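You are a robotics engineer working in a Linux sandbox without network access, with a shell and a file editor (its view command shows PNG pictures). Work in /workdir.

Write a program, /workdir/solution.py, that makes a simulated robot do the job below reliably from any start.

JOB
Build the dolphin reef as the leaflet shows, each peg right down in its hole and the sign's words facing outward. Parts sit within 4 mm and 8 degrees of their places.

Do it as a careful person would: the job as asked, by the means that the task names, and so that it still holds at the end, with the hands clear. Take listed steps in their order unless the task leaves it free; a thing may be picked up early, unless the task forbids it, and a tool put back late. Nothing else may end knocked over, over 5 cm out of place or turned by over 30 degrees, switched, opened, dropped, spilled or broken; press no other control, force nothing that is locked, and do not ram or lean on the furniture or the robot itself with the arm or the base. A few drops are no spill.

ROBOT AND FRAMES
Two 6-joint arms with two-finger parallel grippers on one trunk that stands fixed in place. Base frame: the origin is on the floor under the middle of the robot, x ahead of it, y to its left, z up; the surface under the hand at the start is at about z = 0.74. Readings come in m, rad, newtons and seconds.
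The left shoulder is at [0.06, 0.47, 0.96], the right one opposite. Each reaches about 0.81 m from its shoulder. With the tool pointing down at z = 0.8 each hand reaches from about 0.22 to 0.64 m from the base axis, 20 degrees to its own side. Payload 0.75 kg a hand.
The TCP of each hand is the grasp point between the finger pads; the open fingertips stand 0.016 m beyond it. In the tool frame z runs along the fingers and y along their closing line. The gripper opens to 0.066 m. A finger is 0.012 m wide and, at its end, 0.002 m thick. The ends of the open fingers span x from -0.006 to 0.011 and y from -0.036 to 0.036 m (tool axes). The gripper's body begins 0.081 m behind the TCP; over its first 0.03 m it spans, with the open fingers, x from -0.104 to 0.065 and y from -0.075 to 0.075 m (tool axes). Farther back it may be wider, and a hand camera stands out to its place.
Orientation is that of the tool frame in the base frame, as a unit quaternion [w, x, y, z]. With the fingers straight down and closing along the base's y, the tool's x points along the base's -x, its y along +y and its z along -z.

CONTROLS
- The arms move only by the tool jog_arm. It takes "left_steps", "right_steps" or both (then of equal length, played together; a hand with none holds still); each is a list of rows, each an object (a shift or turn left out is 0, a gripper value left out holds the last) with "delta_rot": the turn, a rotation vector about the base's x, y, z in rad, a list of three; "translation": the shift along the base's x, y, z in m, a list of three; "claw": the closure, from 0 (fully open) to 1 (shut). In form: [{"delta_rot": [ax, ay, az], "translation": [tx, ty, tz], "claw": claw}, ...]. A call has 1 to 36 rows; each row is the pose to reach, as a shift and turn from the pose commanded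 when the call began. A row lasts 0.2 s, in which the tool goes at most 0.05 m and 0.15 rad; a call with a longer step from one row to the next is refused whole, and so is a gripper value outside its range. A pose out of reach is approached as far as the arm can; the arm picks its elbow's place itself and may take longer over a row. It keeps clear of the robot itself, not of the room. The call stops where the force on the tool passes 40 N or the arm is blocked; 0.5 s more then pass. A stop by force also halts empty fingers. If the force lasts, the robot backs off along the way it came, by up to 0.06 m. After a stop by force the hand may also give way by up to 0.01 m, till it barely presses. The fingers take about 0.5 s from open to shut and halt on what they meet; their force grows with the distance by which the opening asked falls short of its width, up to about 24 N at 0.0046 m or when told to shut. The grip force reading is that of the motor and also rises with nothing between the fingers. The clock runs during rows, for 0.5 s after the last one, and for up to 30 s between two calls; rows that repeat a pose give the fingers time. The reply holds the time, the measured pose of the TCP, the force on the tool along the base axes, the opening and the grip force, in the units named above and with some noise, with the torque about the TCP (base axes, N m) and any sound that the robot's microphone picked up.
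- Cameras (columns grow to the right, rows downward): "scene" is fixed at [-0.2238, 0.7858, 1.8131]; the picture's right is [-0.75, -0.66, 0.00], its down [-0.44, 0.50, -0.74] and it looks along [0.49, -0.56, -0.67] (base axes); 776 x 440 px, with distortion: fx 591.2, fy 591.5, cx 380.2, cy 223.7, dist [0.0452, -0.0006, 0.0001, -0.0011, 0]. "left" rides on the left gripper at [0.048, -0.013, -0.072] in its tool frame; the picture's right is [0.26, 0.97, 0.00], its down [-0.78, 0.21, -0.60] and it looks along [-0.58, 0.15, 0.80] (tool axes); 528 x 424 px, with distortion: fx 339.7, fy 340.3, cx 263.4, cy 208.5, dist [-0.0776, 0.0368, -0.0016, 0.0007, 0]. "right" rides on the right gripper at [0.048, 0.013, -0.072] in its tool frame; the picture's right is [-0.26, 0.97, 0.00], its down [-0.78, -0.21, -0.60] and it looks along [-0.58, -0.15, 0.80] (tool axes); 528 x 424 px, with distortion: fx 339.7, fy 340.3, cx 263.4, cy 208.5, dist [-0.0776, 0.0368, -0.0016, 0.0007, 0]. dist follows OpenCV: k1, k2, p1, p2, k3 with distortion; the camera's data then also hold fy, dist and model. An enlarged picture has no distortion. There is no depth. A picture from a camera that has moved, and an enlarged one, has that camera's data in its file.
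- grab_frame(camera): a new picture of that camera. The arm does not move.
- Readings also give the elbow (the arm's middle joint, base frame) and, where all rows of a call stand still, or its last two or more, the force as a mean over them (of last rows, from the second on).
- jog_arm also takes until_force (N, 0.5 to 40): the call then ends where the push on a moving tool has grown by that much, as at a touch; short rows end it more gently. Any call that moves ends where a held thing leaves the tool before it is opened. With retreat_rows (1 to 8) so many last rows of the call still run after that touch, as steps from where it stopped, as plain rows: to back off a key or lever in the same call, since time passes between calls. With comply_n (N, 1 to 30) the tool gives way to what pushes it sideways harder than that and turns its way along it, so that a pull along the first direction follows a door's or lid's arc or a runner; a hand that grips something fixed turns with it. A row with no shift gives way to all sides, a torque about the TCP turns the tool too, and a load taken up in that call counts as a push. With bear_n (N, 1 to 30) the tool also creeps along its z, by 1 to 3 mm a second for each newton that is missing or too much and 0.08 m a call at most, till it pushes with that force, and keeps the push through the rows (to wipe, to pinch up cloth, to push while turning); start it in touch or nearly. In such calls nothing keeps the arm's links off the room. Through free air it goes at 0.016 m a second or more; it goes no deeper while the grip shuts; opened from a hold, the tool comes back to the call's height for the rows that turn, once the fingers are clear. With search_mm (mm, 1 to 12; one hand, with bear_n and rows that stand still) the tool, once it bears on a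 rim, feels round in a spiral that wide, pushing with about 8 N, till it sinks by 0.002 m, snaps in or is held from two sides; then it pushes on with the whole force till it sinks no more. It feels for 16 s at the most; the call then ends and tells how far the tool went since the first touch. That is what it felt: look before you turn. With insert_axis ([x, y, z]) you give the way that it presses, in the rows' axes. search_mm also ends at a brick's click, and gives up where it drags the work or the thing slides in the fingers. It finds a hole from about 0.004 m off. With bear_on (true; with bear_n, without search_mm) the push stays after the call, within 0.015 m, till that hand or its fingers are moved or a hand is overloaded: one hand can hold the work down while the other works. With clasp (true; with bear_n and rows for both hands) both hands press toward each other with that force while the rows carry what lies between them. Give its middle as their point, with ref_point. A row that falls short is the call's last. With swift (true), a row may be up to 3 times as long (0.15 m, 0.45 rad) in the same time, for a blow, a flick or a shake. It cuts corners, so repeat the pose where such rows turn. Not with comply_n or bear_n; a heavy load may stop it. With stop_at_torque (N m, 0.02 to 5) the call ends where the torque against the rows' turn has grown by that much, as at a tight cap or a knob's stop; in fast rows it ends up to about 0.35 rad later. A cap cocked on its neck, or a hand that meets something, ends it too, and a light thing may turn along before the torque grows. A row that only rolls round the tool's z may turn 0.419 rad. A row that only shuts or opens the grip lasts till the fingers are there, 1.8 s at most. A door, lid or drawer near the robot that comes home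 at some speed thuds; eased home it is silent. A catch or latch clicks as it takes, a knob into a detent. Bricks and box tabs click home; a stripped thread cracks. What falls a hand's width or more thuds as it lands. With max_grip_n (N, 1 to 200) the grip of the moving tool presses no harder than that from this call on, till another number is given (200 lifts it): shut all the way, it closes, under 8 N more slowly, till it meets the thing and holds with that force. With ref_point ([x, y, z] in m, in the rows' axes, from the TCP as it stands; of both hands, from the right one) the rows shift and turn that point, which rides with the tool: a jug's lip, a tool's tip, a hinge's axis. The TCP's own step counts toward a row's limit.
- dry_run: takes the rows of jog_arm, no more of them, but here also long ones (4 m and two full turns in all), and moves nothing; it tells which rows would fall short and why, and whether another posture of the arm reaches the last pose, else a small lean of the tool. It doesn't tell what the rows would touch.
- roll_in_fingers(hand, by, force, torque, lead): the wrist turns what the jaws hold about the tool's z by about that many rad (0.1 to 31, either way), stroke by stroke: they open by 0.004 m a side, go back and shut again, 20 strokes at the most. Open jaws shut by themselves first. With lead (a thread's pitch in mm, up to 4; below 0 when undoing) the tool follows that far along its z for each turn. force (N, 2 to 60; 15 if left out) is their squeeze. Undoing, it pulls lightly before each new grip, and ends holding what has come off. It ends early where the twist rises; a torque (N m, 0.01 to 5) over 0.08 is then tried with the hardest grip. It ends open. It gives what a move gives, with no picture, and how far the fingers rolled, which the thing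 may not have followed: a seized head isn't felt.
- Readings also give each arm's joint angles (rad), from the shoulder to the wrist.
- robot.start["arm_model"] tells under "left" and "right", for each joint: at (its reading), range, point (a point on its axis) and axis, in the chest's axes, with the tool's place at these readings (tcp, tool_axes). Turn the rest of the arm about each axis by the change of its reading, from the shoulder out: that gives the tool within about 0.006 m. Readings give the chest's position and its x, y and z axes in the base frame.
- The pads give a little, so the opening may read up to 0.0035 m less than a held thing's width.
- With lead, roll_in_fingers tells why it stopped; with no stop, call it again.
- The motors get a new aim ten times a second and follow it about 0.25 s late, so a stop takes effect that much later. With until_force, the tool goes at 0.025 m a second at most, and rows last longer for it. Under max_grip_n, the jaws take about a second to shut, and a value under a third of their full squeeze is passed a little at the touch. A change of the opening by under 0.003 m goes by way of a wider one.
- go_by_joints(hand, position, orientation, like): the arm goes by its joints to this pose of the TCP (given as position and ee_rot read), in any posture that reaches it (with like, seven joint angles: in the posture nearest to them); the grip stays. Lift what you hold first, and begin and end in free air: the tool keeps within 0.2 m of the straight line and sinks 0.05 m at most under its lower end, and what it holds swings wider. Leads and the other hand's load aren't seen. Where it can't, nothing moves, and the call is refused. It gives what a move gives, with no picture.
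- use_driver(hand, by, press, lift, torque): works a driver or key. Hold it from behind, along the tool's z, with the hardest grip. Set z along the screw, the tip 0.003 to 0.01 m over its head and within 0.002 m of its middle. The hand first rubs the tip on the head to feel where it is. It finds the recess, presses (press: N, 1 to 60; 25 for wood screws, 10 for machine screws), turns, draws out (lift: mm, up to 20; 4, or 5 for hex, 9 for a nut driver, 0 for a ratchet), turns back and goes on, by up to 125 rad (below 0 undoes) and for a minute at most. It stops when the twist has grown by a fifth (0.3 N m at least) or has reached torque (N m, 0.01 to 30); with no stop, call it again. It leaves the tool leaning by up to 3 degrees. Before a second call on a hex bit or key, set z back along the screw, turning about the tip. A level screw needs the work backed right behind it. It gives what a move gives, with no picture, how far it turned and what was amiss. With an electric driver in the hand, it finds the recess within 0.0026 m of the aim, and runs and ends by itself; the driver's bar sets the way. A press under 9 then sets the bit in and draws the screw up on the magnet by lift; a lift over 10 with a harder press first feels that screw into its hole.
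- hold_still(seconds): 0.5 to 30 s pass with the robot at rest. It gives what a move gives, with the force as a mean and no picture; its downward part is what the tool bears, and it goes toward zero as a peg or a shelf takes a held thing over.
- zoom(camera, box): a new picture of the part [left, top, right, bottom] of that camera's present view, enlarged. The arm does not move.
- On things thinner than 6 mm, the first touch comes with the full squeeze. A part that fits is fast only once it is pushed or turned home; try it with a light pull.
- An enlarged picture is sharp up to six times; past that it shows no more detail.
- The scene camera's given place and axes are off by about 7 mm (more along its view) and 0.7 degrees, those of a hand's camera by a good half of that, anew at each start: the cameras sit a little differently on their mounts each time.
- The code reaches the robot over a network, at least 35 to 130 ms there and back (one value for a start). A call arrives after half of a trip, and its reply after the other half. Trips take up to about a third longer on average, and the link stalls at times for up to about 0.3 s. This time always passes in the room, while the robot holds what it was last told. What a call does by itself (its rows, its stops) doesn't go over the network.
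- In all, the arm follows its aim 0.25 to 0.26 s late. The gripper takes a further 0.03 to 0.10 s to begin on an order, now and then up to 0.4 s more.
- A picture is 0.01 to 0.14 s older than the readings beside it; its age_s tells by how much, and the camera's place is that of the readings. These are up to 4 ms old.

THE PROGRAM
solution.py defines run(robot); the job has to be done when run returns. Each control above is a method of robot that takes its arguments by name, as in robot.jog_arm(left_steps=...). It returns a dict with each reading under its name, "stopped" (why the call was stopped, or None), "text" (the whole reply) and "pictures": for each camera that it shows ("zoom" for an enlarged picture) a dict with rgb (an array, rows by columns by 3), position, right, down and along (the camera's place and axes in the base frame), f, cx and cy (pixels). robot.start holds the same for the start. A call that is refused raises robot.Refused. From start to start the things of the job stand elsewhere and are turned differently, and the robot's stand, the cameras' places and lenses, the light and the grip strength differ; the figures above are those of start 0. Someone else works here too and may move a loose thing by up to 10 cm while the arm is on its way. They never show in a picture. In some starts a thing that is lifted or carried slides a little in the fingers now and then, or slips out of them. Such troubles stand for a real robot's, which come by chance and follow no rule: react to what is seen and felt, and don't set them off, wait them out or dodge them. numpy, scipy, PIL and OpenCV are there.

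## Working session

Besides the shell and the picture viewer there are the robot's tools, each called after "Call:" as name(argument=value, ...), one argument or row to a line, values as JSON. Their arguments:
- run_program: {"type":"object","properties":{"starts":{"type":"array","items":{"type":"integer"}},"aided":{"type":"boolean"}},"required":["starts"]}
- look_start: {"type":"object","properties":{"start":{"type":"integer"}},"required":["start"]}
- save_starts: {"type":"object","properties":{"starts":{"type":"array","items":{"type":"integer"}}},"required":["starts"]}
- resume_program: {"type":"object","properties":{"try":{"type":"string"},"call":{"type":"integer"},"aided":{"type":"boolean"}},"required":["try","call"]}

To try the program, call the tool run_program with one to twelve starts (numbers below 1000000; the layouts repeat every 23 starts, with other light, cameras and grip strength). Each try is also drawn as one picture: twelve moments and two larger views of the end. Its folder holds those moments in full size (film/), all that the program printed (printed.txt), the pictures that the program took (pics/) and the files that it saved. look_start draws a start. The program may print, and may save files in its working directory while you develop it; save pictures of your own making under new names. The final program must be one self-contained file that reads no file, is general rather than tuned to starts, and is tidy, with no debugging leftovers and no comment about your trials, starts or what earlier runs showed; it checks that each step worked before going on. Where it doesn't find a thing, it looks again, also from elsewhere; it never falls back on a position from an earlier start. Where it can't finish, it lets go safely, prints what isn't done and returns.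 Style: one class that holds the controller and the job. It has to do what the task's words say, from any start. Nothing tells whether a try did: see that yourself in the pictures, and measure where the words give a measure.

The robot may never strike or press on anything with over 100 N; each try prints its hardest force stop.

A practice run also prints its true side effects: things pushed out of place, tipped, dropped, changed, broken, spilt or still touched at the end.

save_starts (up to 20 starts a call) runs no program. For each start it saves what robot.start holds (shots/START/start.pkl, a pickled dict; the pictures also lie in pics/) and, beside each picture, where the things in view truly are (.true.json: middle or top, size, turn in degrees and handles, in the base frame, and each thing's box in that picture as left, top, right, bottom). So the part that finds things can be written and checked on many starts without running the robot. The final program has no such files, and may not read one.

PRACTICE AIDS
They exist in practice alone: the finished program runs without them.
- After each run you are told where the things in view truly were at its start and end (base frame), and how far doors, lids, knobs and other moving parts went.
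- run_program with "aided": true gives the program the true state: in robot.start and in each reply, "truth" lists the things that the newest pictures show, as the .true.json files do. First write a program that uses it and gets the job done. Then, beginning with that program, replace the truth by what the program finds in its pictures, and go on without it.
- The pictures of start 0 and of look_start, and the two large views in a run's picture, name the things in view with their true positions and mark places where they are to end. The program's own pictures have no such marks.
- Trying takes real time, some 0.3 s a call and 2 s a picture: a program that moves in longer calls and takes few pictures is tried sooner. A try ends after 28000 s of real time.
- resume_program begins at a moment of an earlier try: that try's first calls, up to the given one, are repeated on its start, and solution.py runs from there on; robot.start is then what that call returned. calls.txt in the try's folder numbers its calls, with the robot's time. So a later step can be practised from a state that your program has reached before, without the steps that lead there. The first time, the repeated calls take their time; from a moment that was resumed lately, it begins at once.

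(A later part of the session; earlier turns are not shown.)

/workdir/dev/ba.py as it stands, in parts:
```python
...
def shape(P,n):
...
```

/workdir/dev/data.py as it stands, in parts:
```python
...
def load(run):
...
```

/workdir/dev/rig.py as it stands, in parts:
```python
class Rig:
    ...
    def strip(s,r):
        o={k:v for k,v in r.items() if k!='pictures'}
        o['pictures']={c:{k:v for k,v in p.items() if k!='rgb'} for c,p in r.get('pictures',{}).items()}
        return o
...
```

```bash
cd /workdir && cat > dev/sheet2.py <<'EOF'
import sys, glob, os, json, cv2, numpy as np
run, lo, hi, out = sys.argv[1], int(sys.argv[2]), int(sys.argv[3]), sys.argv[4]
files = [f for f in sorted(glob.glob(f'runs/{run}/pics/*_zoom.png')) if lo <= int(os.path.basename(f).split('_')[0]) <= hi]
tiles = []
for f in files:
    im = cv2.imread(f)
    meta = json.load(open(f[:-4] + '.json'))
    r, d = np.array(meta['right']), np.array(meta['down'])
    ang = np.degrees(np.arctan2(r[2], -d[2]))
    im = cv2.resize(im, (480, int(480 * im.shape[0] / im.shape[1])), interpolation=cv2.INTER_AREA)
    M = cv2.getRotationMatrix2D((im.shape[1] / 2, im.shape[0] / 2), ang, 1.0)
    M[1, 2] += (420 - im.shape[0]) / 2
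    im = cv2.warpAffine(im, M, (480, 420))
    cv2.putText(im, os.path.basename(f)[:3], (5, 22), 0, 0.8, (0, 255, 255), 2)
    tiles.append(im)
while len(tiles) % 4:
    tiles.append(np.zeros_like(tiles[0]))
cv2.imwrite(out, np.vstack([np.hstack(tiles[i:i + 4]) for i in range(0, len(tiles), 4)]))
print(len(files))
EOF
./py dev/sheet2.py 033_start310 510 560 tmp/s310.png; ./py dev/sheet2.py 033_start305 110 200 tmp/s305.png; ./py dev/sheet2.py 033_start321 150 200 tmp/s321.png; ./py dev/sheet2.py 033_start311 474 510 tmp/s311.png
```

```text
15
25
16
13
```

View /workdir/tmp/s310.png

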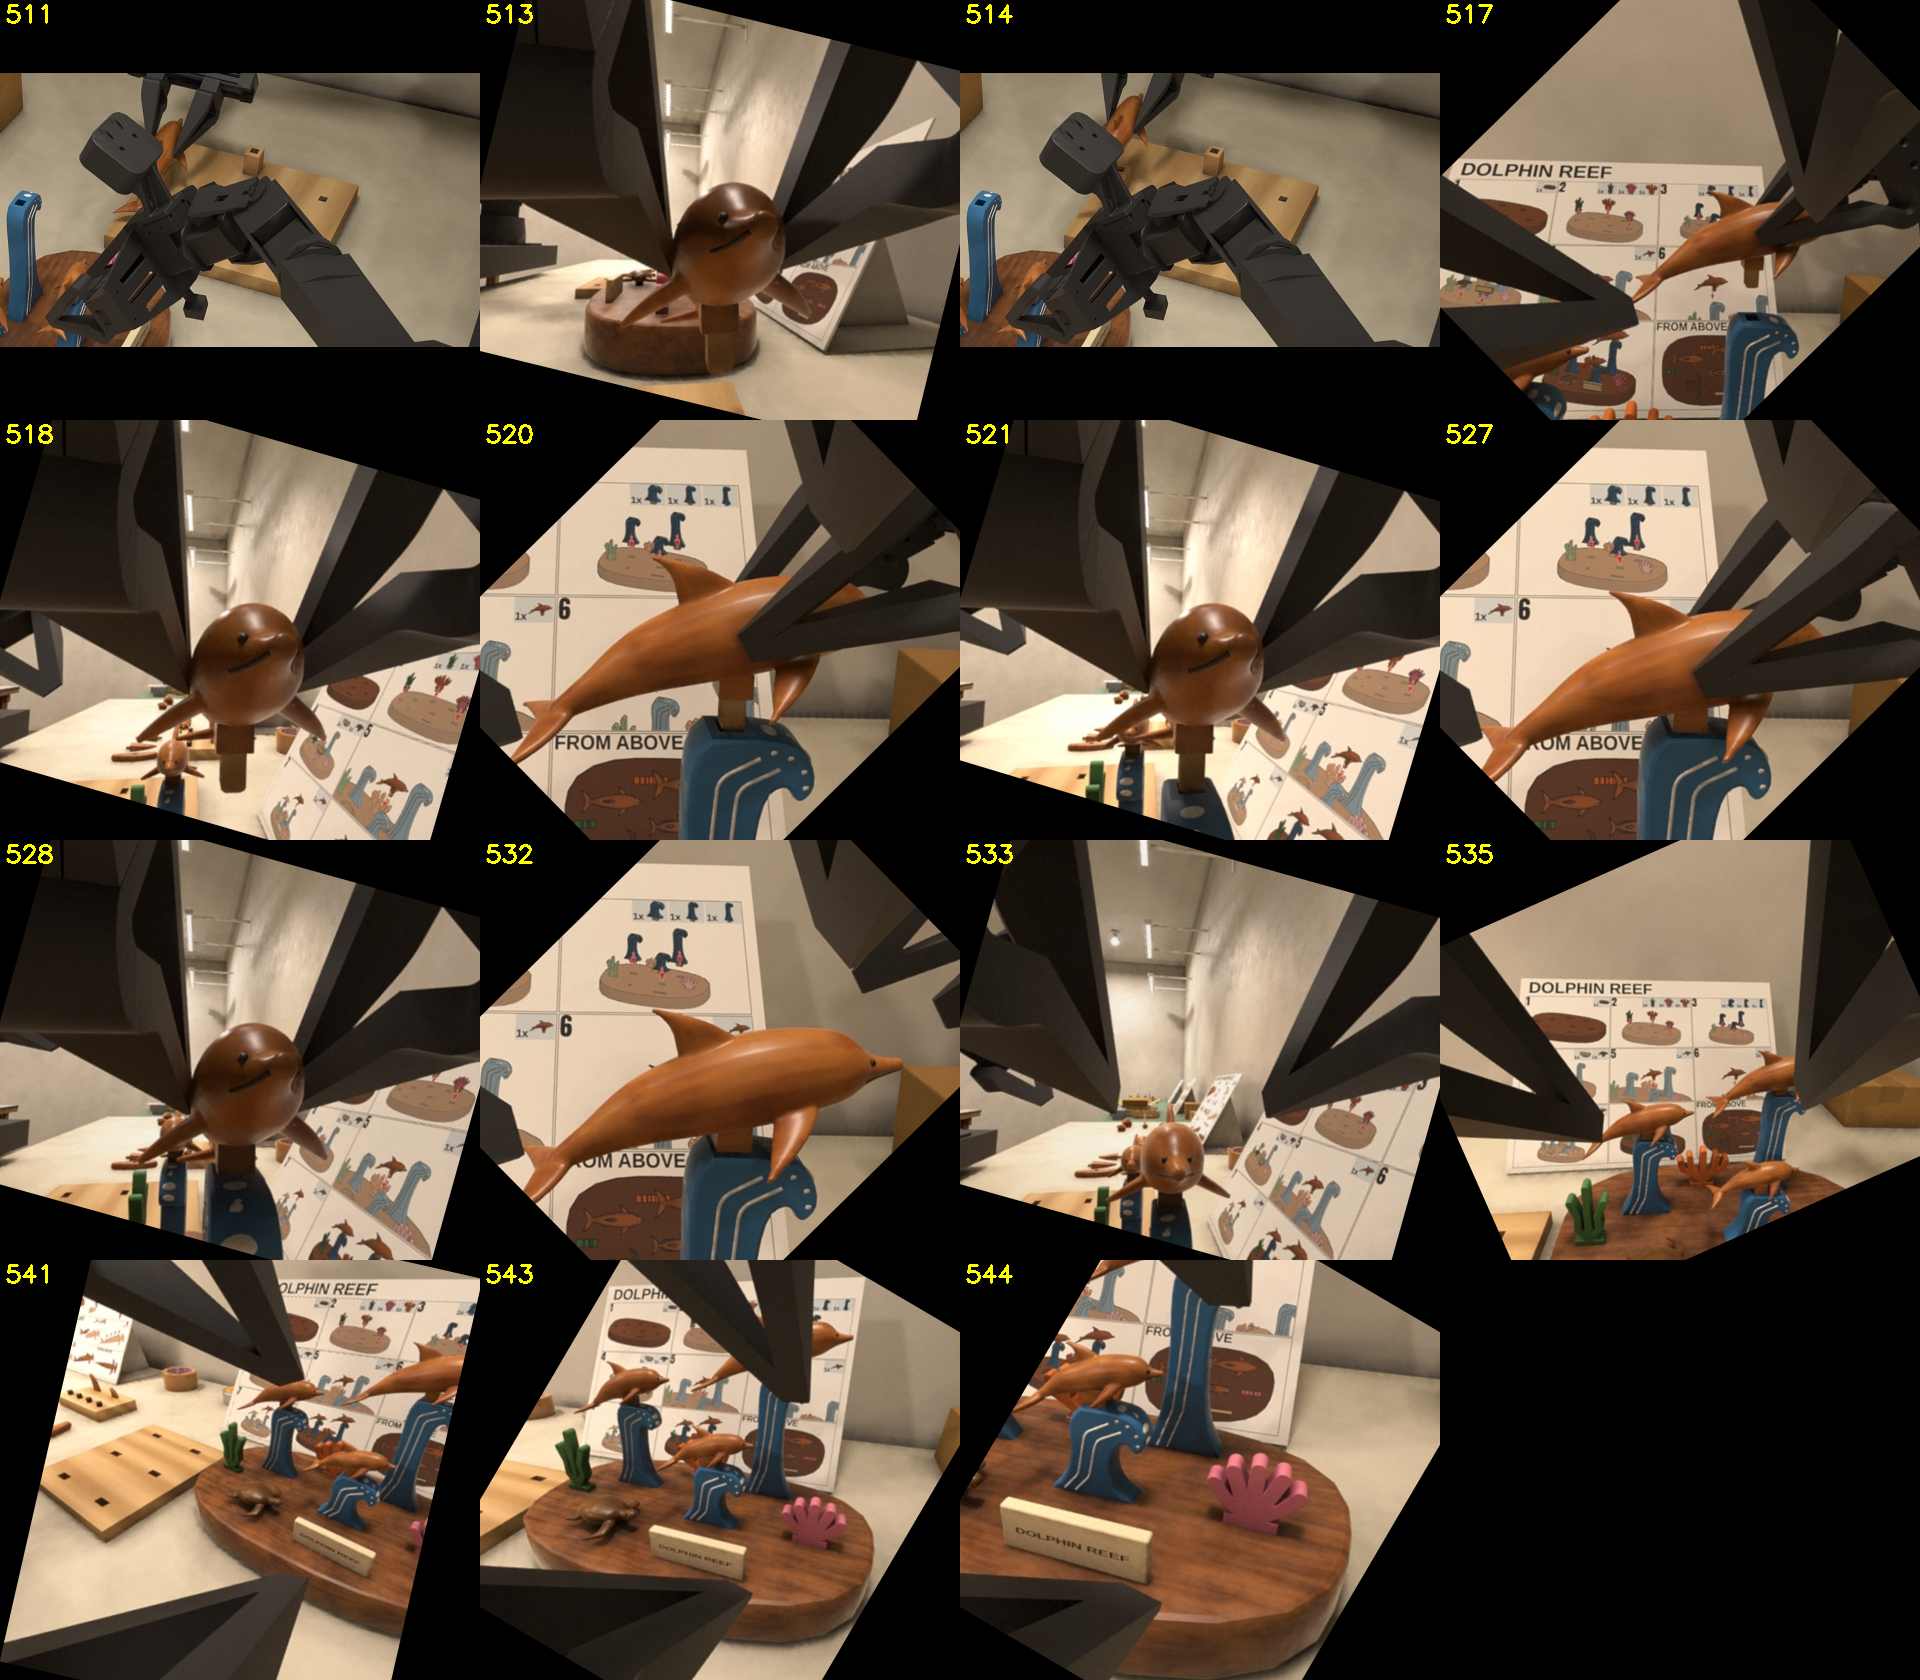

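View /workdir/tmp/s305.png

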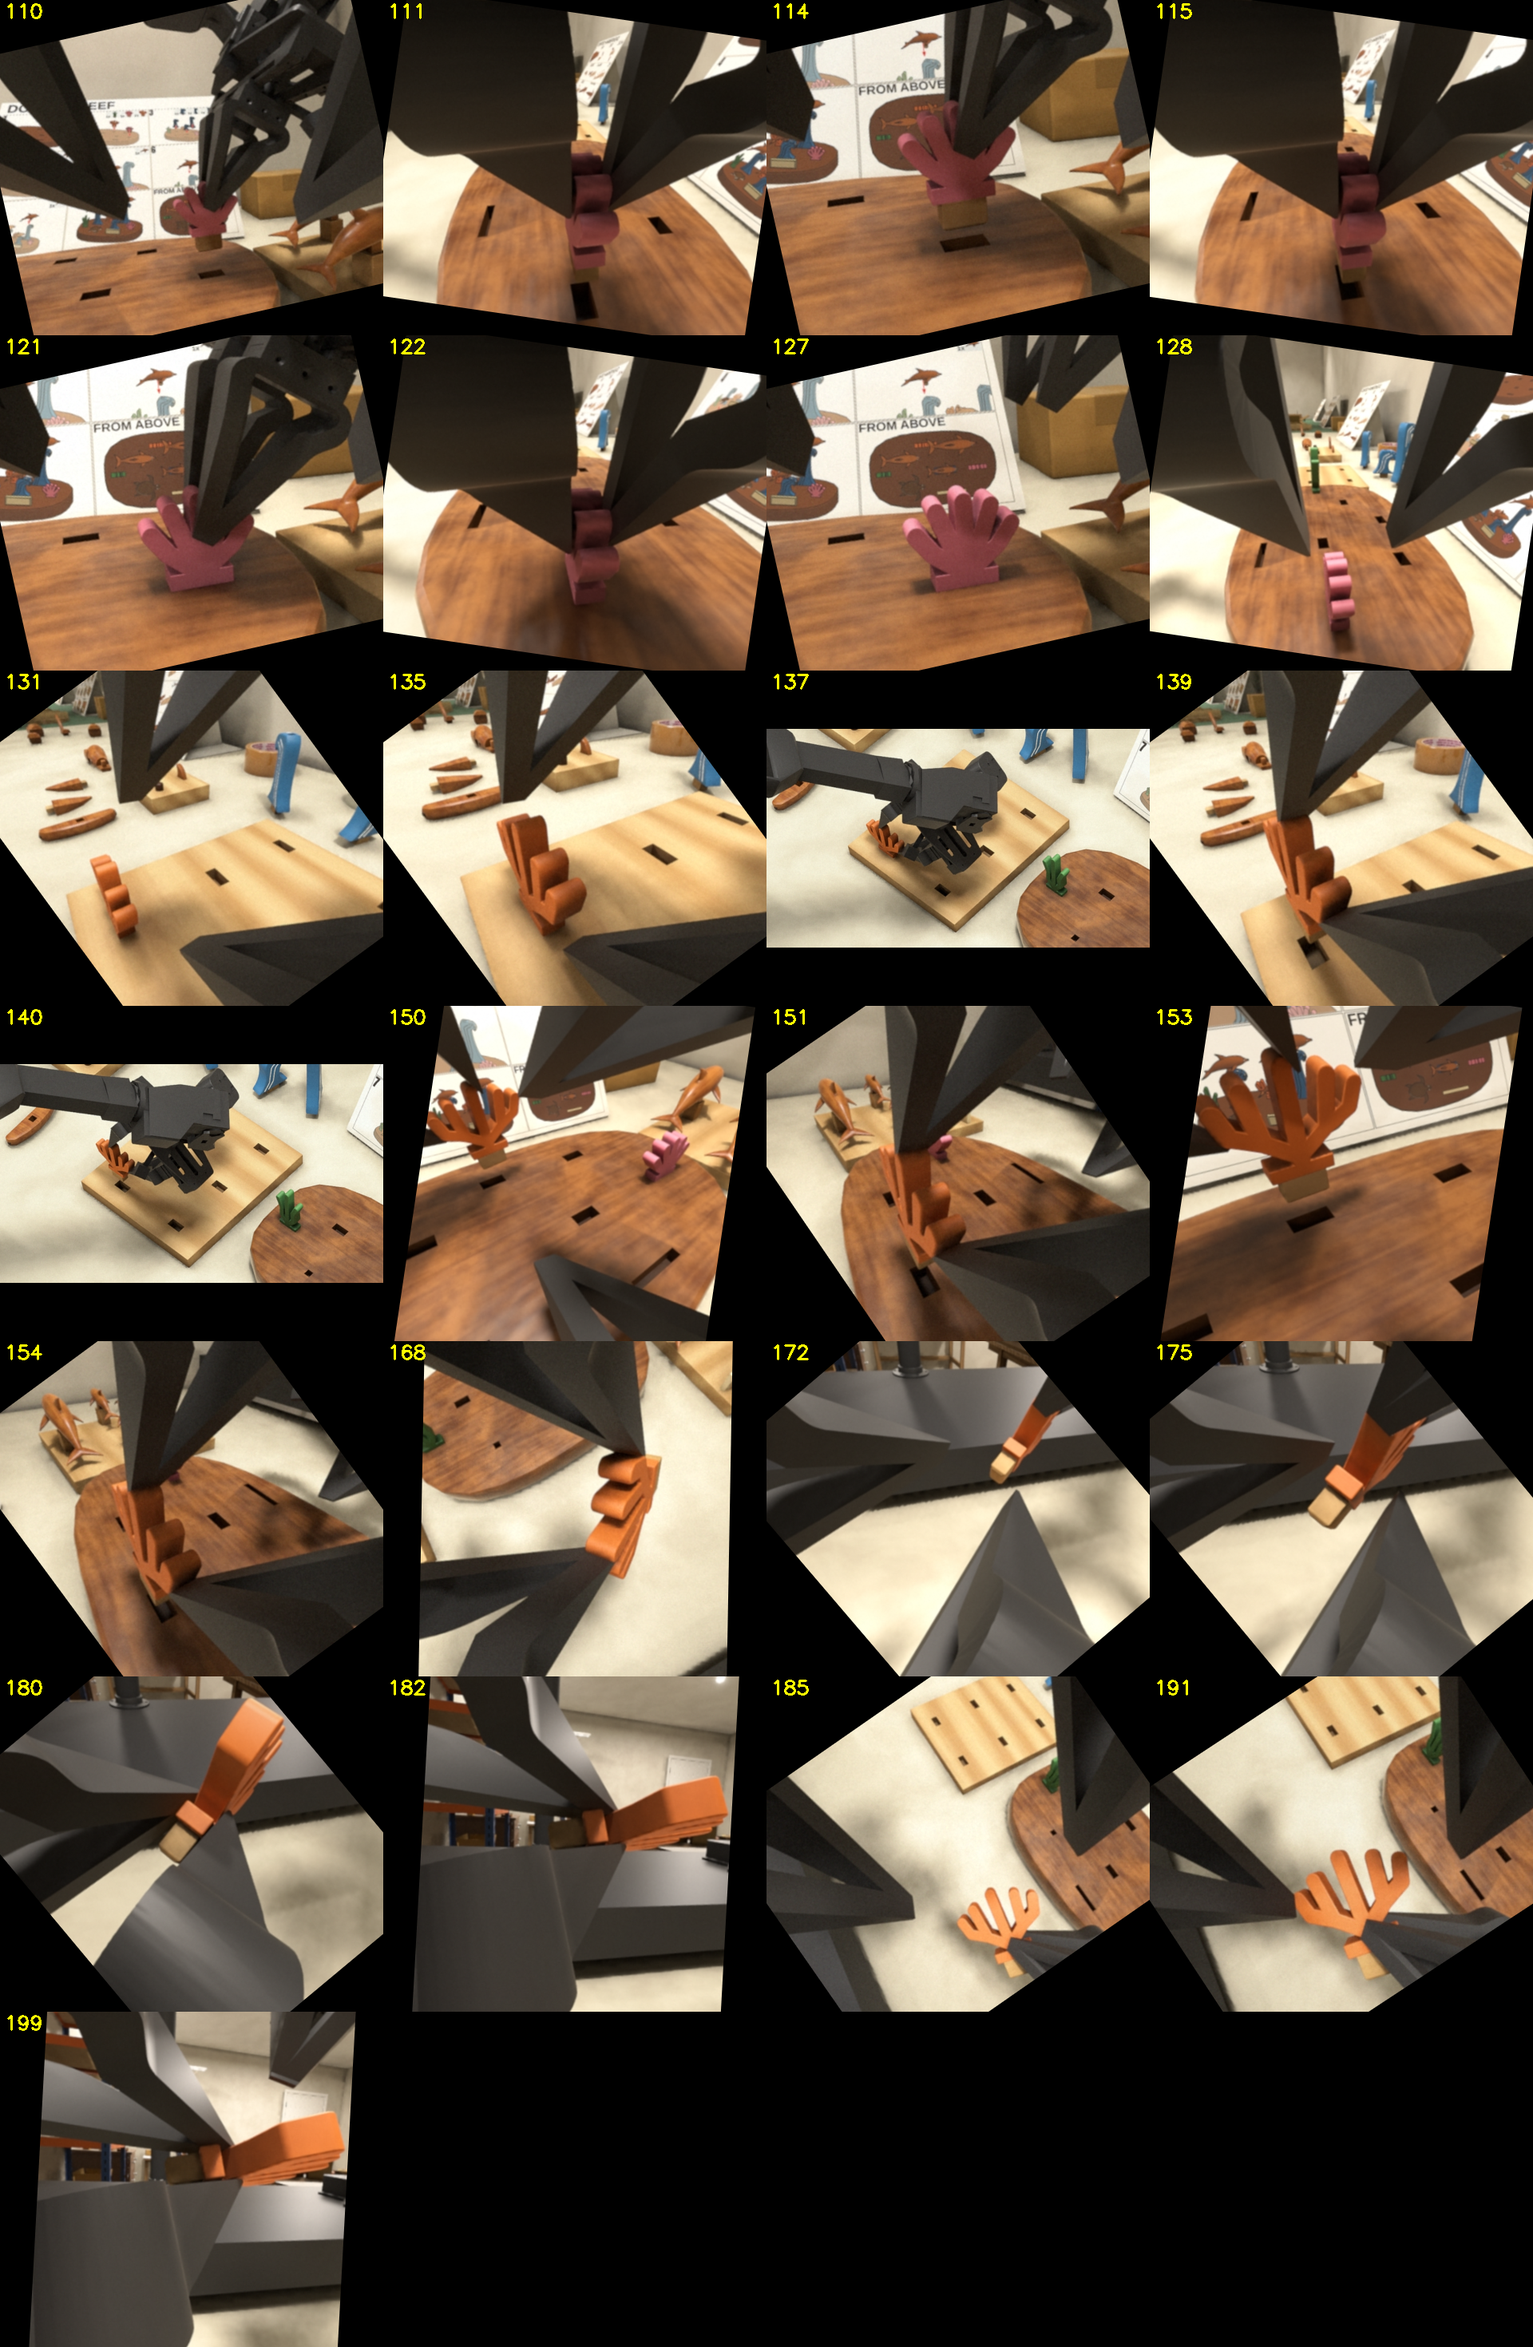

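View /workdir/tmp/s321.png

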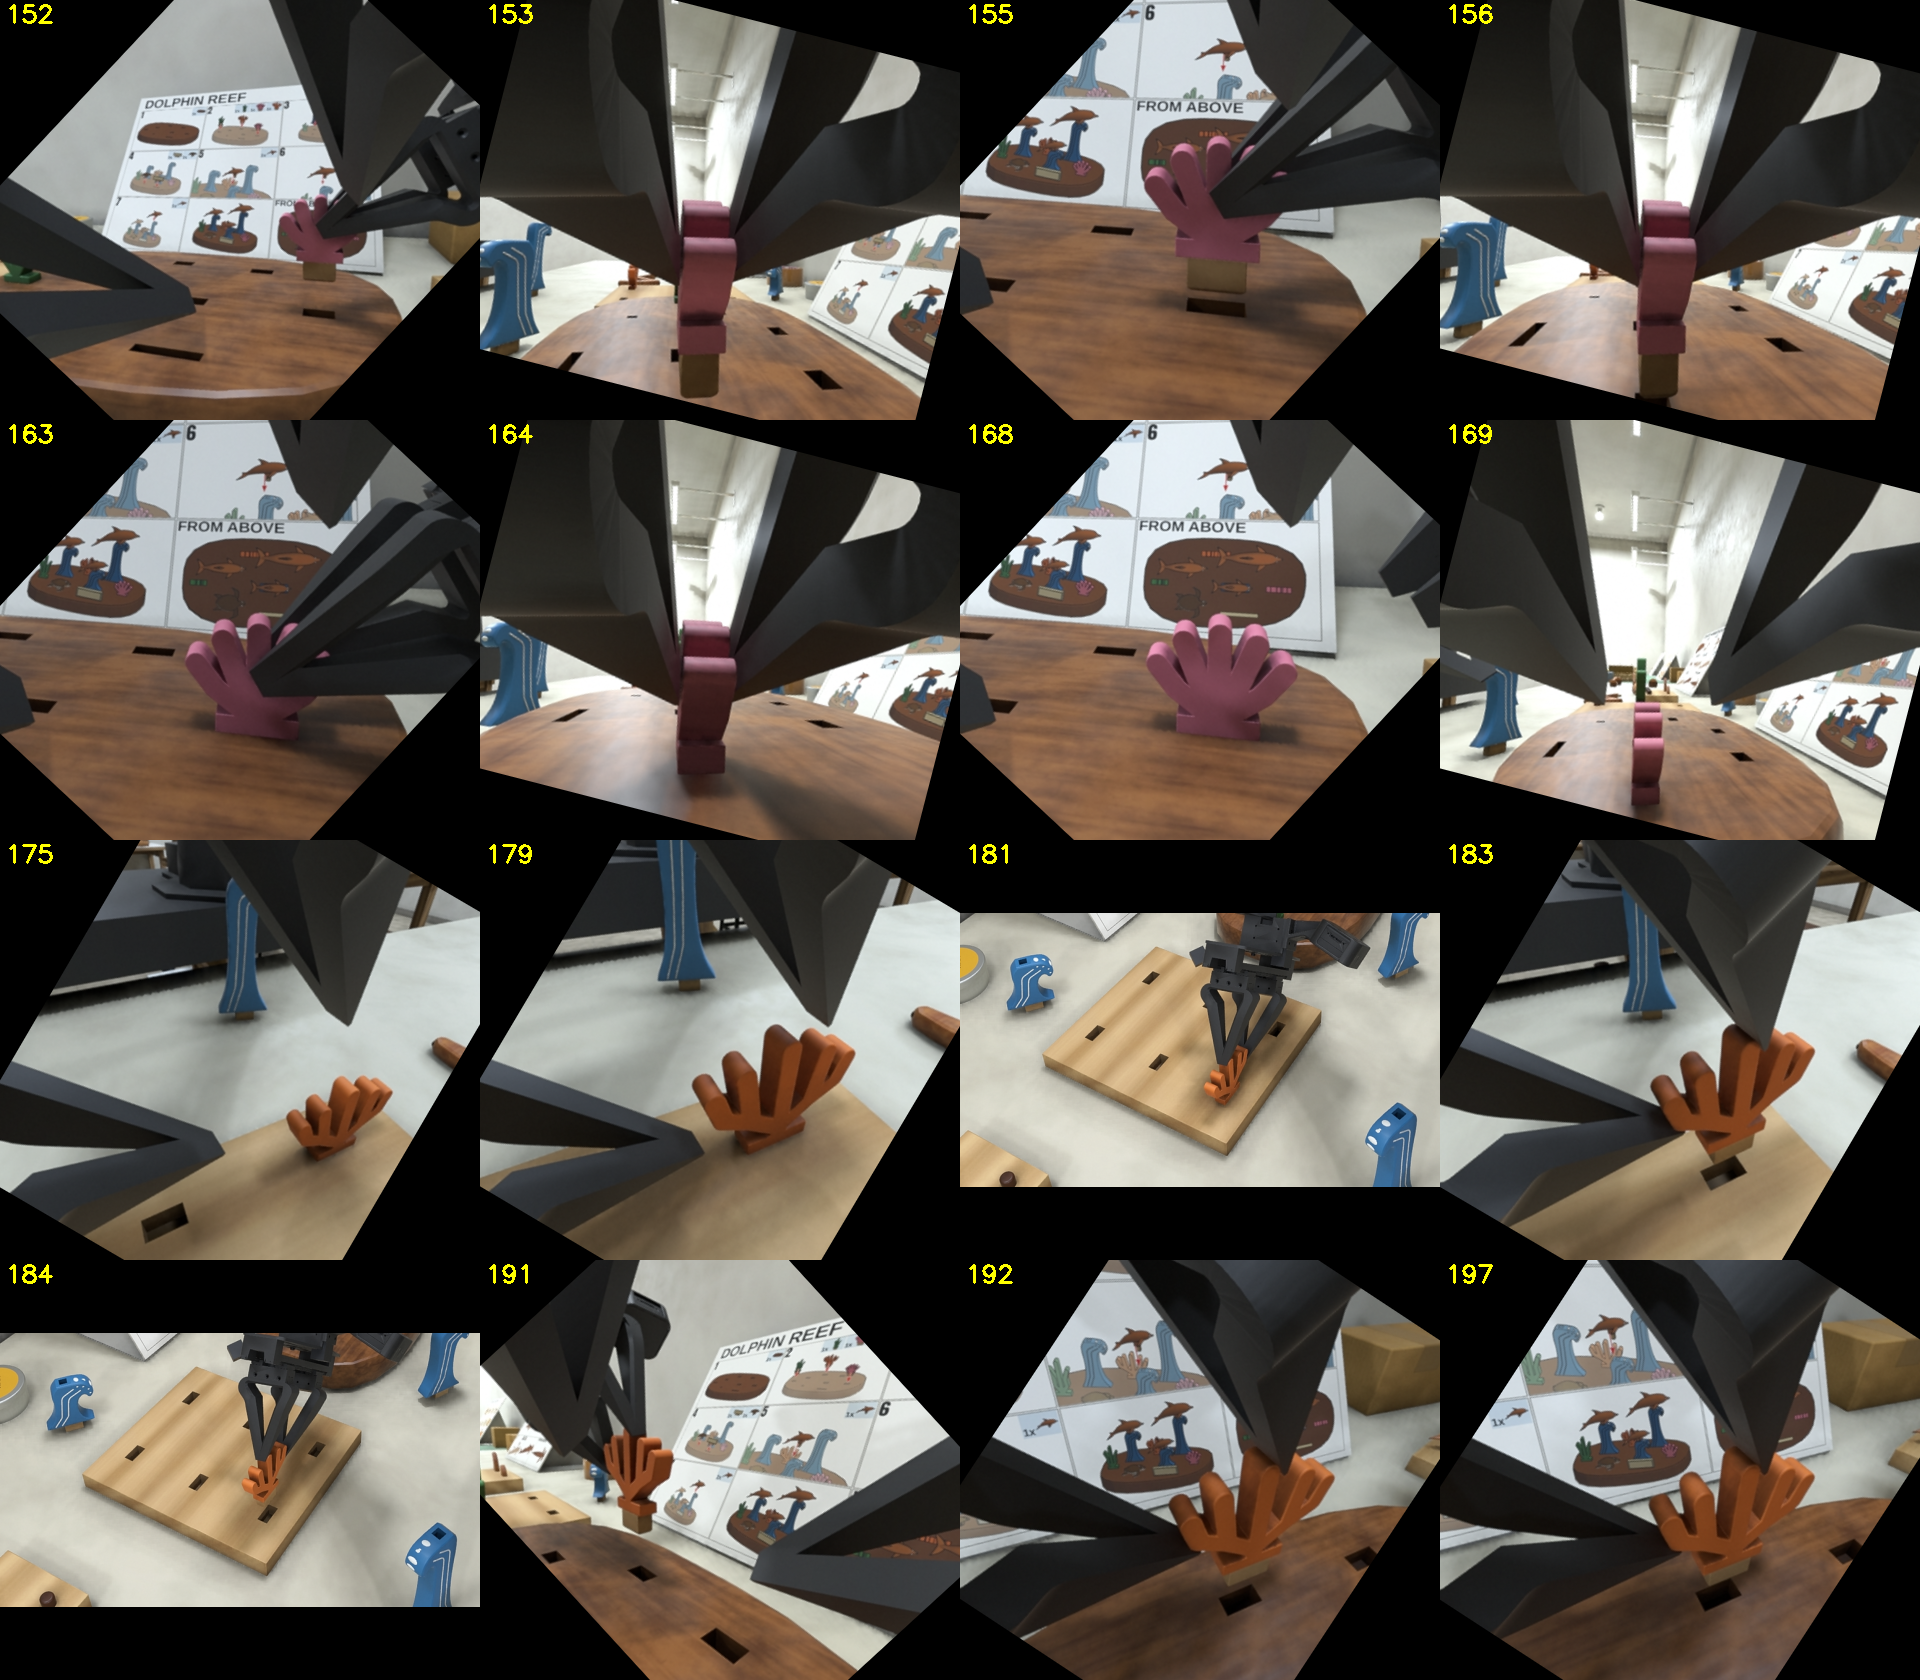

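View /workdir/tmp/s311.png

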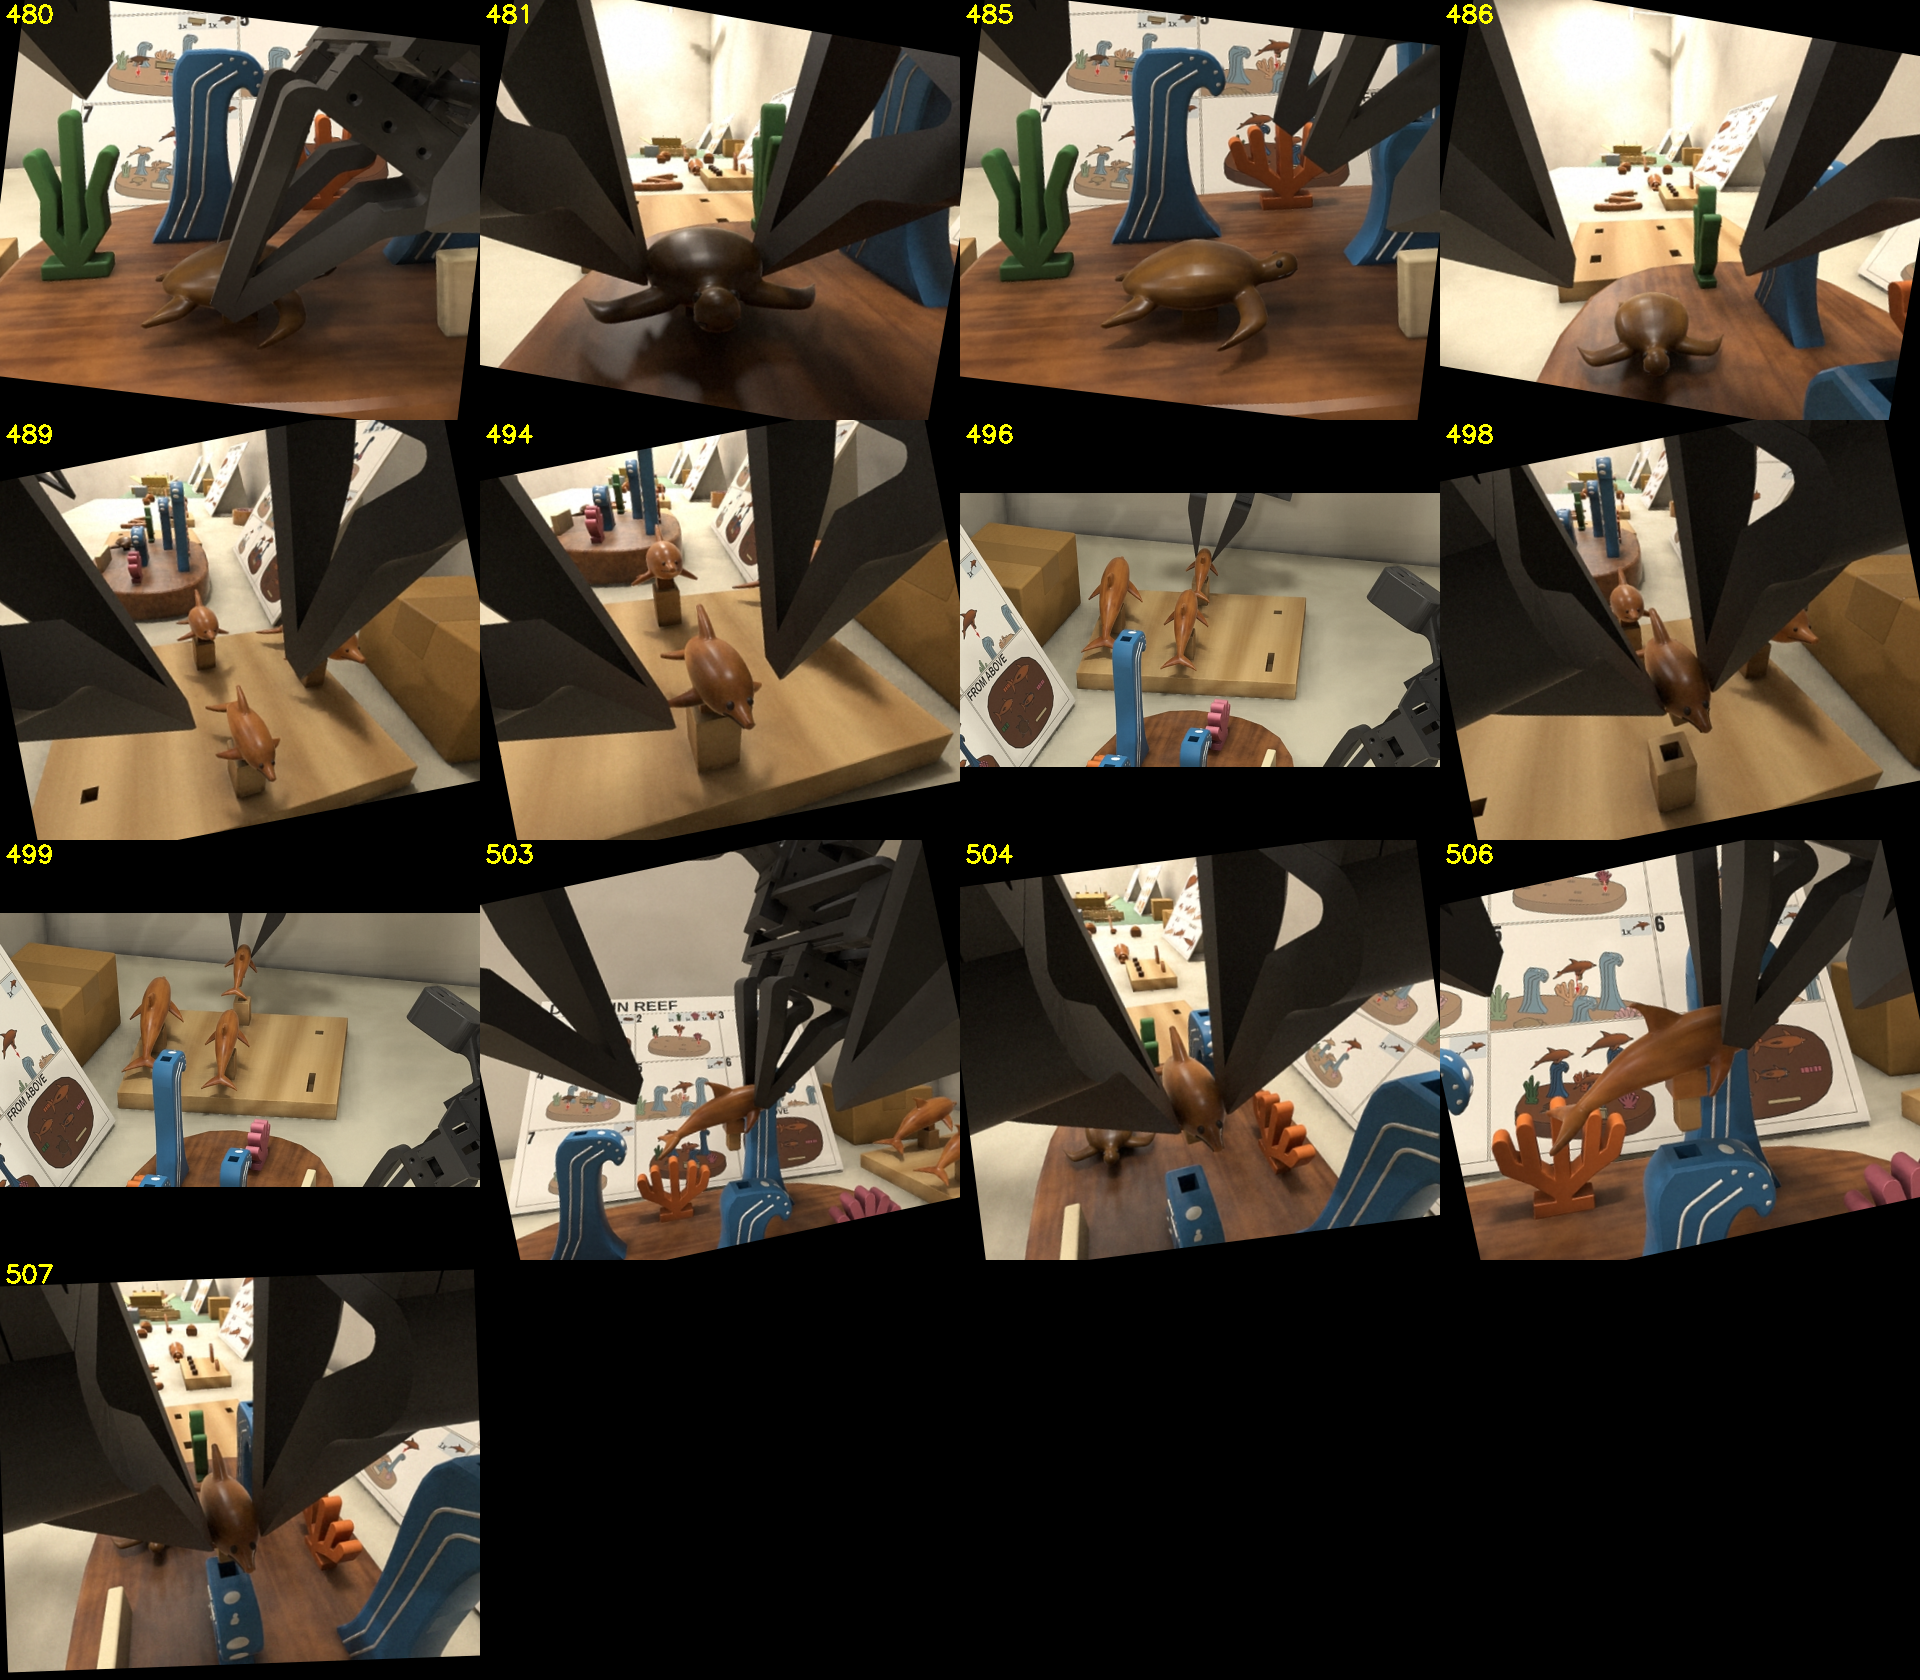

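```bash
cd /workdir && cat > dev/sheet3.py <<'EOF'
import sys, glob, os, json, cv2, numpy as np
run, lo, hi, out = sys.argv[1], int(sys.argv[2]), int(sys.argv[3]), sys.argv[4]
calls = [int(l.split()[0]) for l in open(f'runs/{run}/calls.txt') if l.strip().endswith('zoom')]
files = sorted(glob.glob(f'runs/{run}/pics/*_zoom.png'), key=lambda f: int(os.path.basename(f).split('_')[0]))
print(len(calls), len(files))
tiles = []
for c, f in zip(calls, files):
    if not lo <= c <= hi:
        continue
    im = cv2.imread(f)
    meta = json.load(open(f[:-4] + '.json'))
    r, d = np.array(meta['right']), np.array(meta['down'])
    ang = np.degrees(np.arctan2(r[2], -d[2]))
    im = cv2.resize(im, (400, int(400 * im.shape[0] / im.shape[1])), interpolation=cv2.INTER_AREA)
    M = cv2.getRotationMatrix2D((im.shape[1] / 2, im.shape[0] / 2), ang, 1.0)
    M[1, 2] += (350 - im.shape[0]) / 2
    im = cv2.warpAffine(im, M, (400, 350))
    cv2.putText(im, f'call {c}', (5, 22), 0, 0.8, (0, 255, 255), 2)
    tiles.append(im)
while len(tiles) % 4:
    tiles.append(np.zeros_like(tiles[0]))
cv2.imwrite(out, np.vstack([np.hstack(tiles[i:i + 4]) for i in range(0, len(tiles), 4)]))
EOF
./py dev/sheet3.py 033_start305 150 214 tmp/s305.png; ./py dev/sheet3.py 033_start321 161 196 tmp/s321.png; ./py dev/sheet3.py 033_start311 475 507 tmp/s311.png
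```

```text
209 209
201 201
224 224
```

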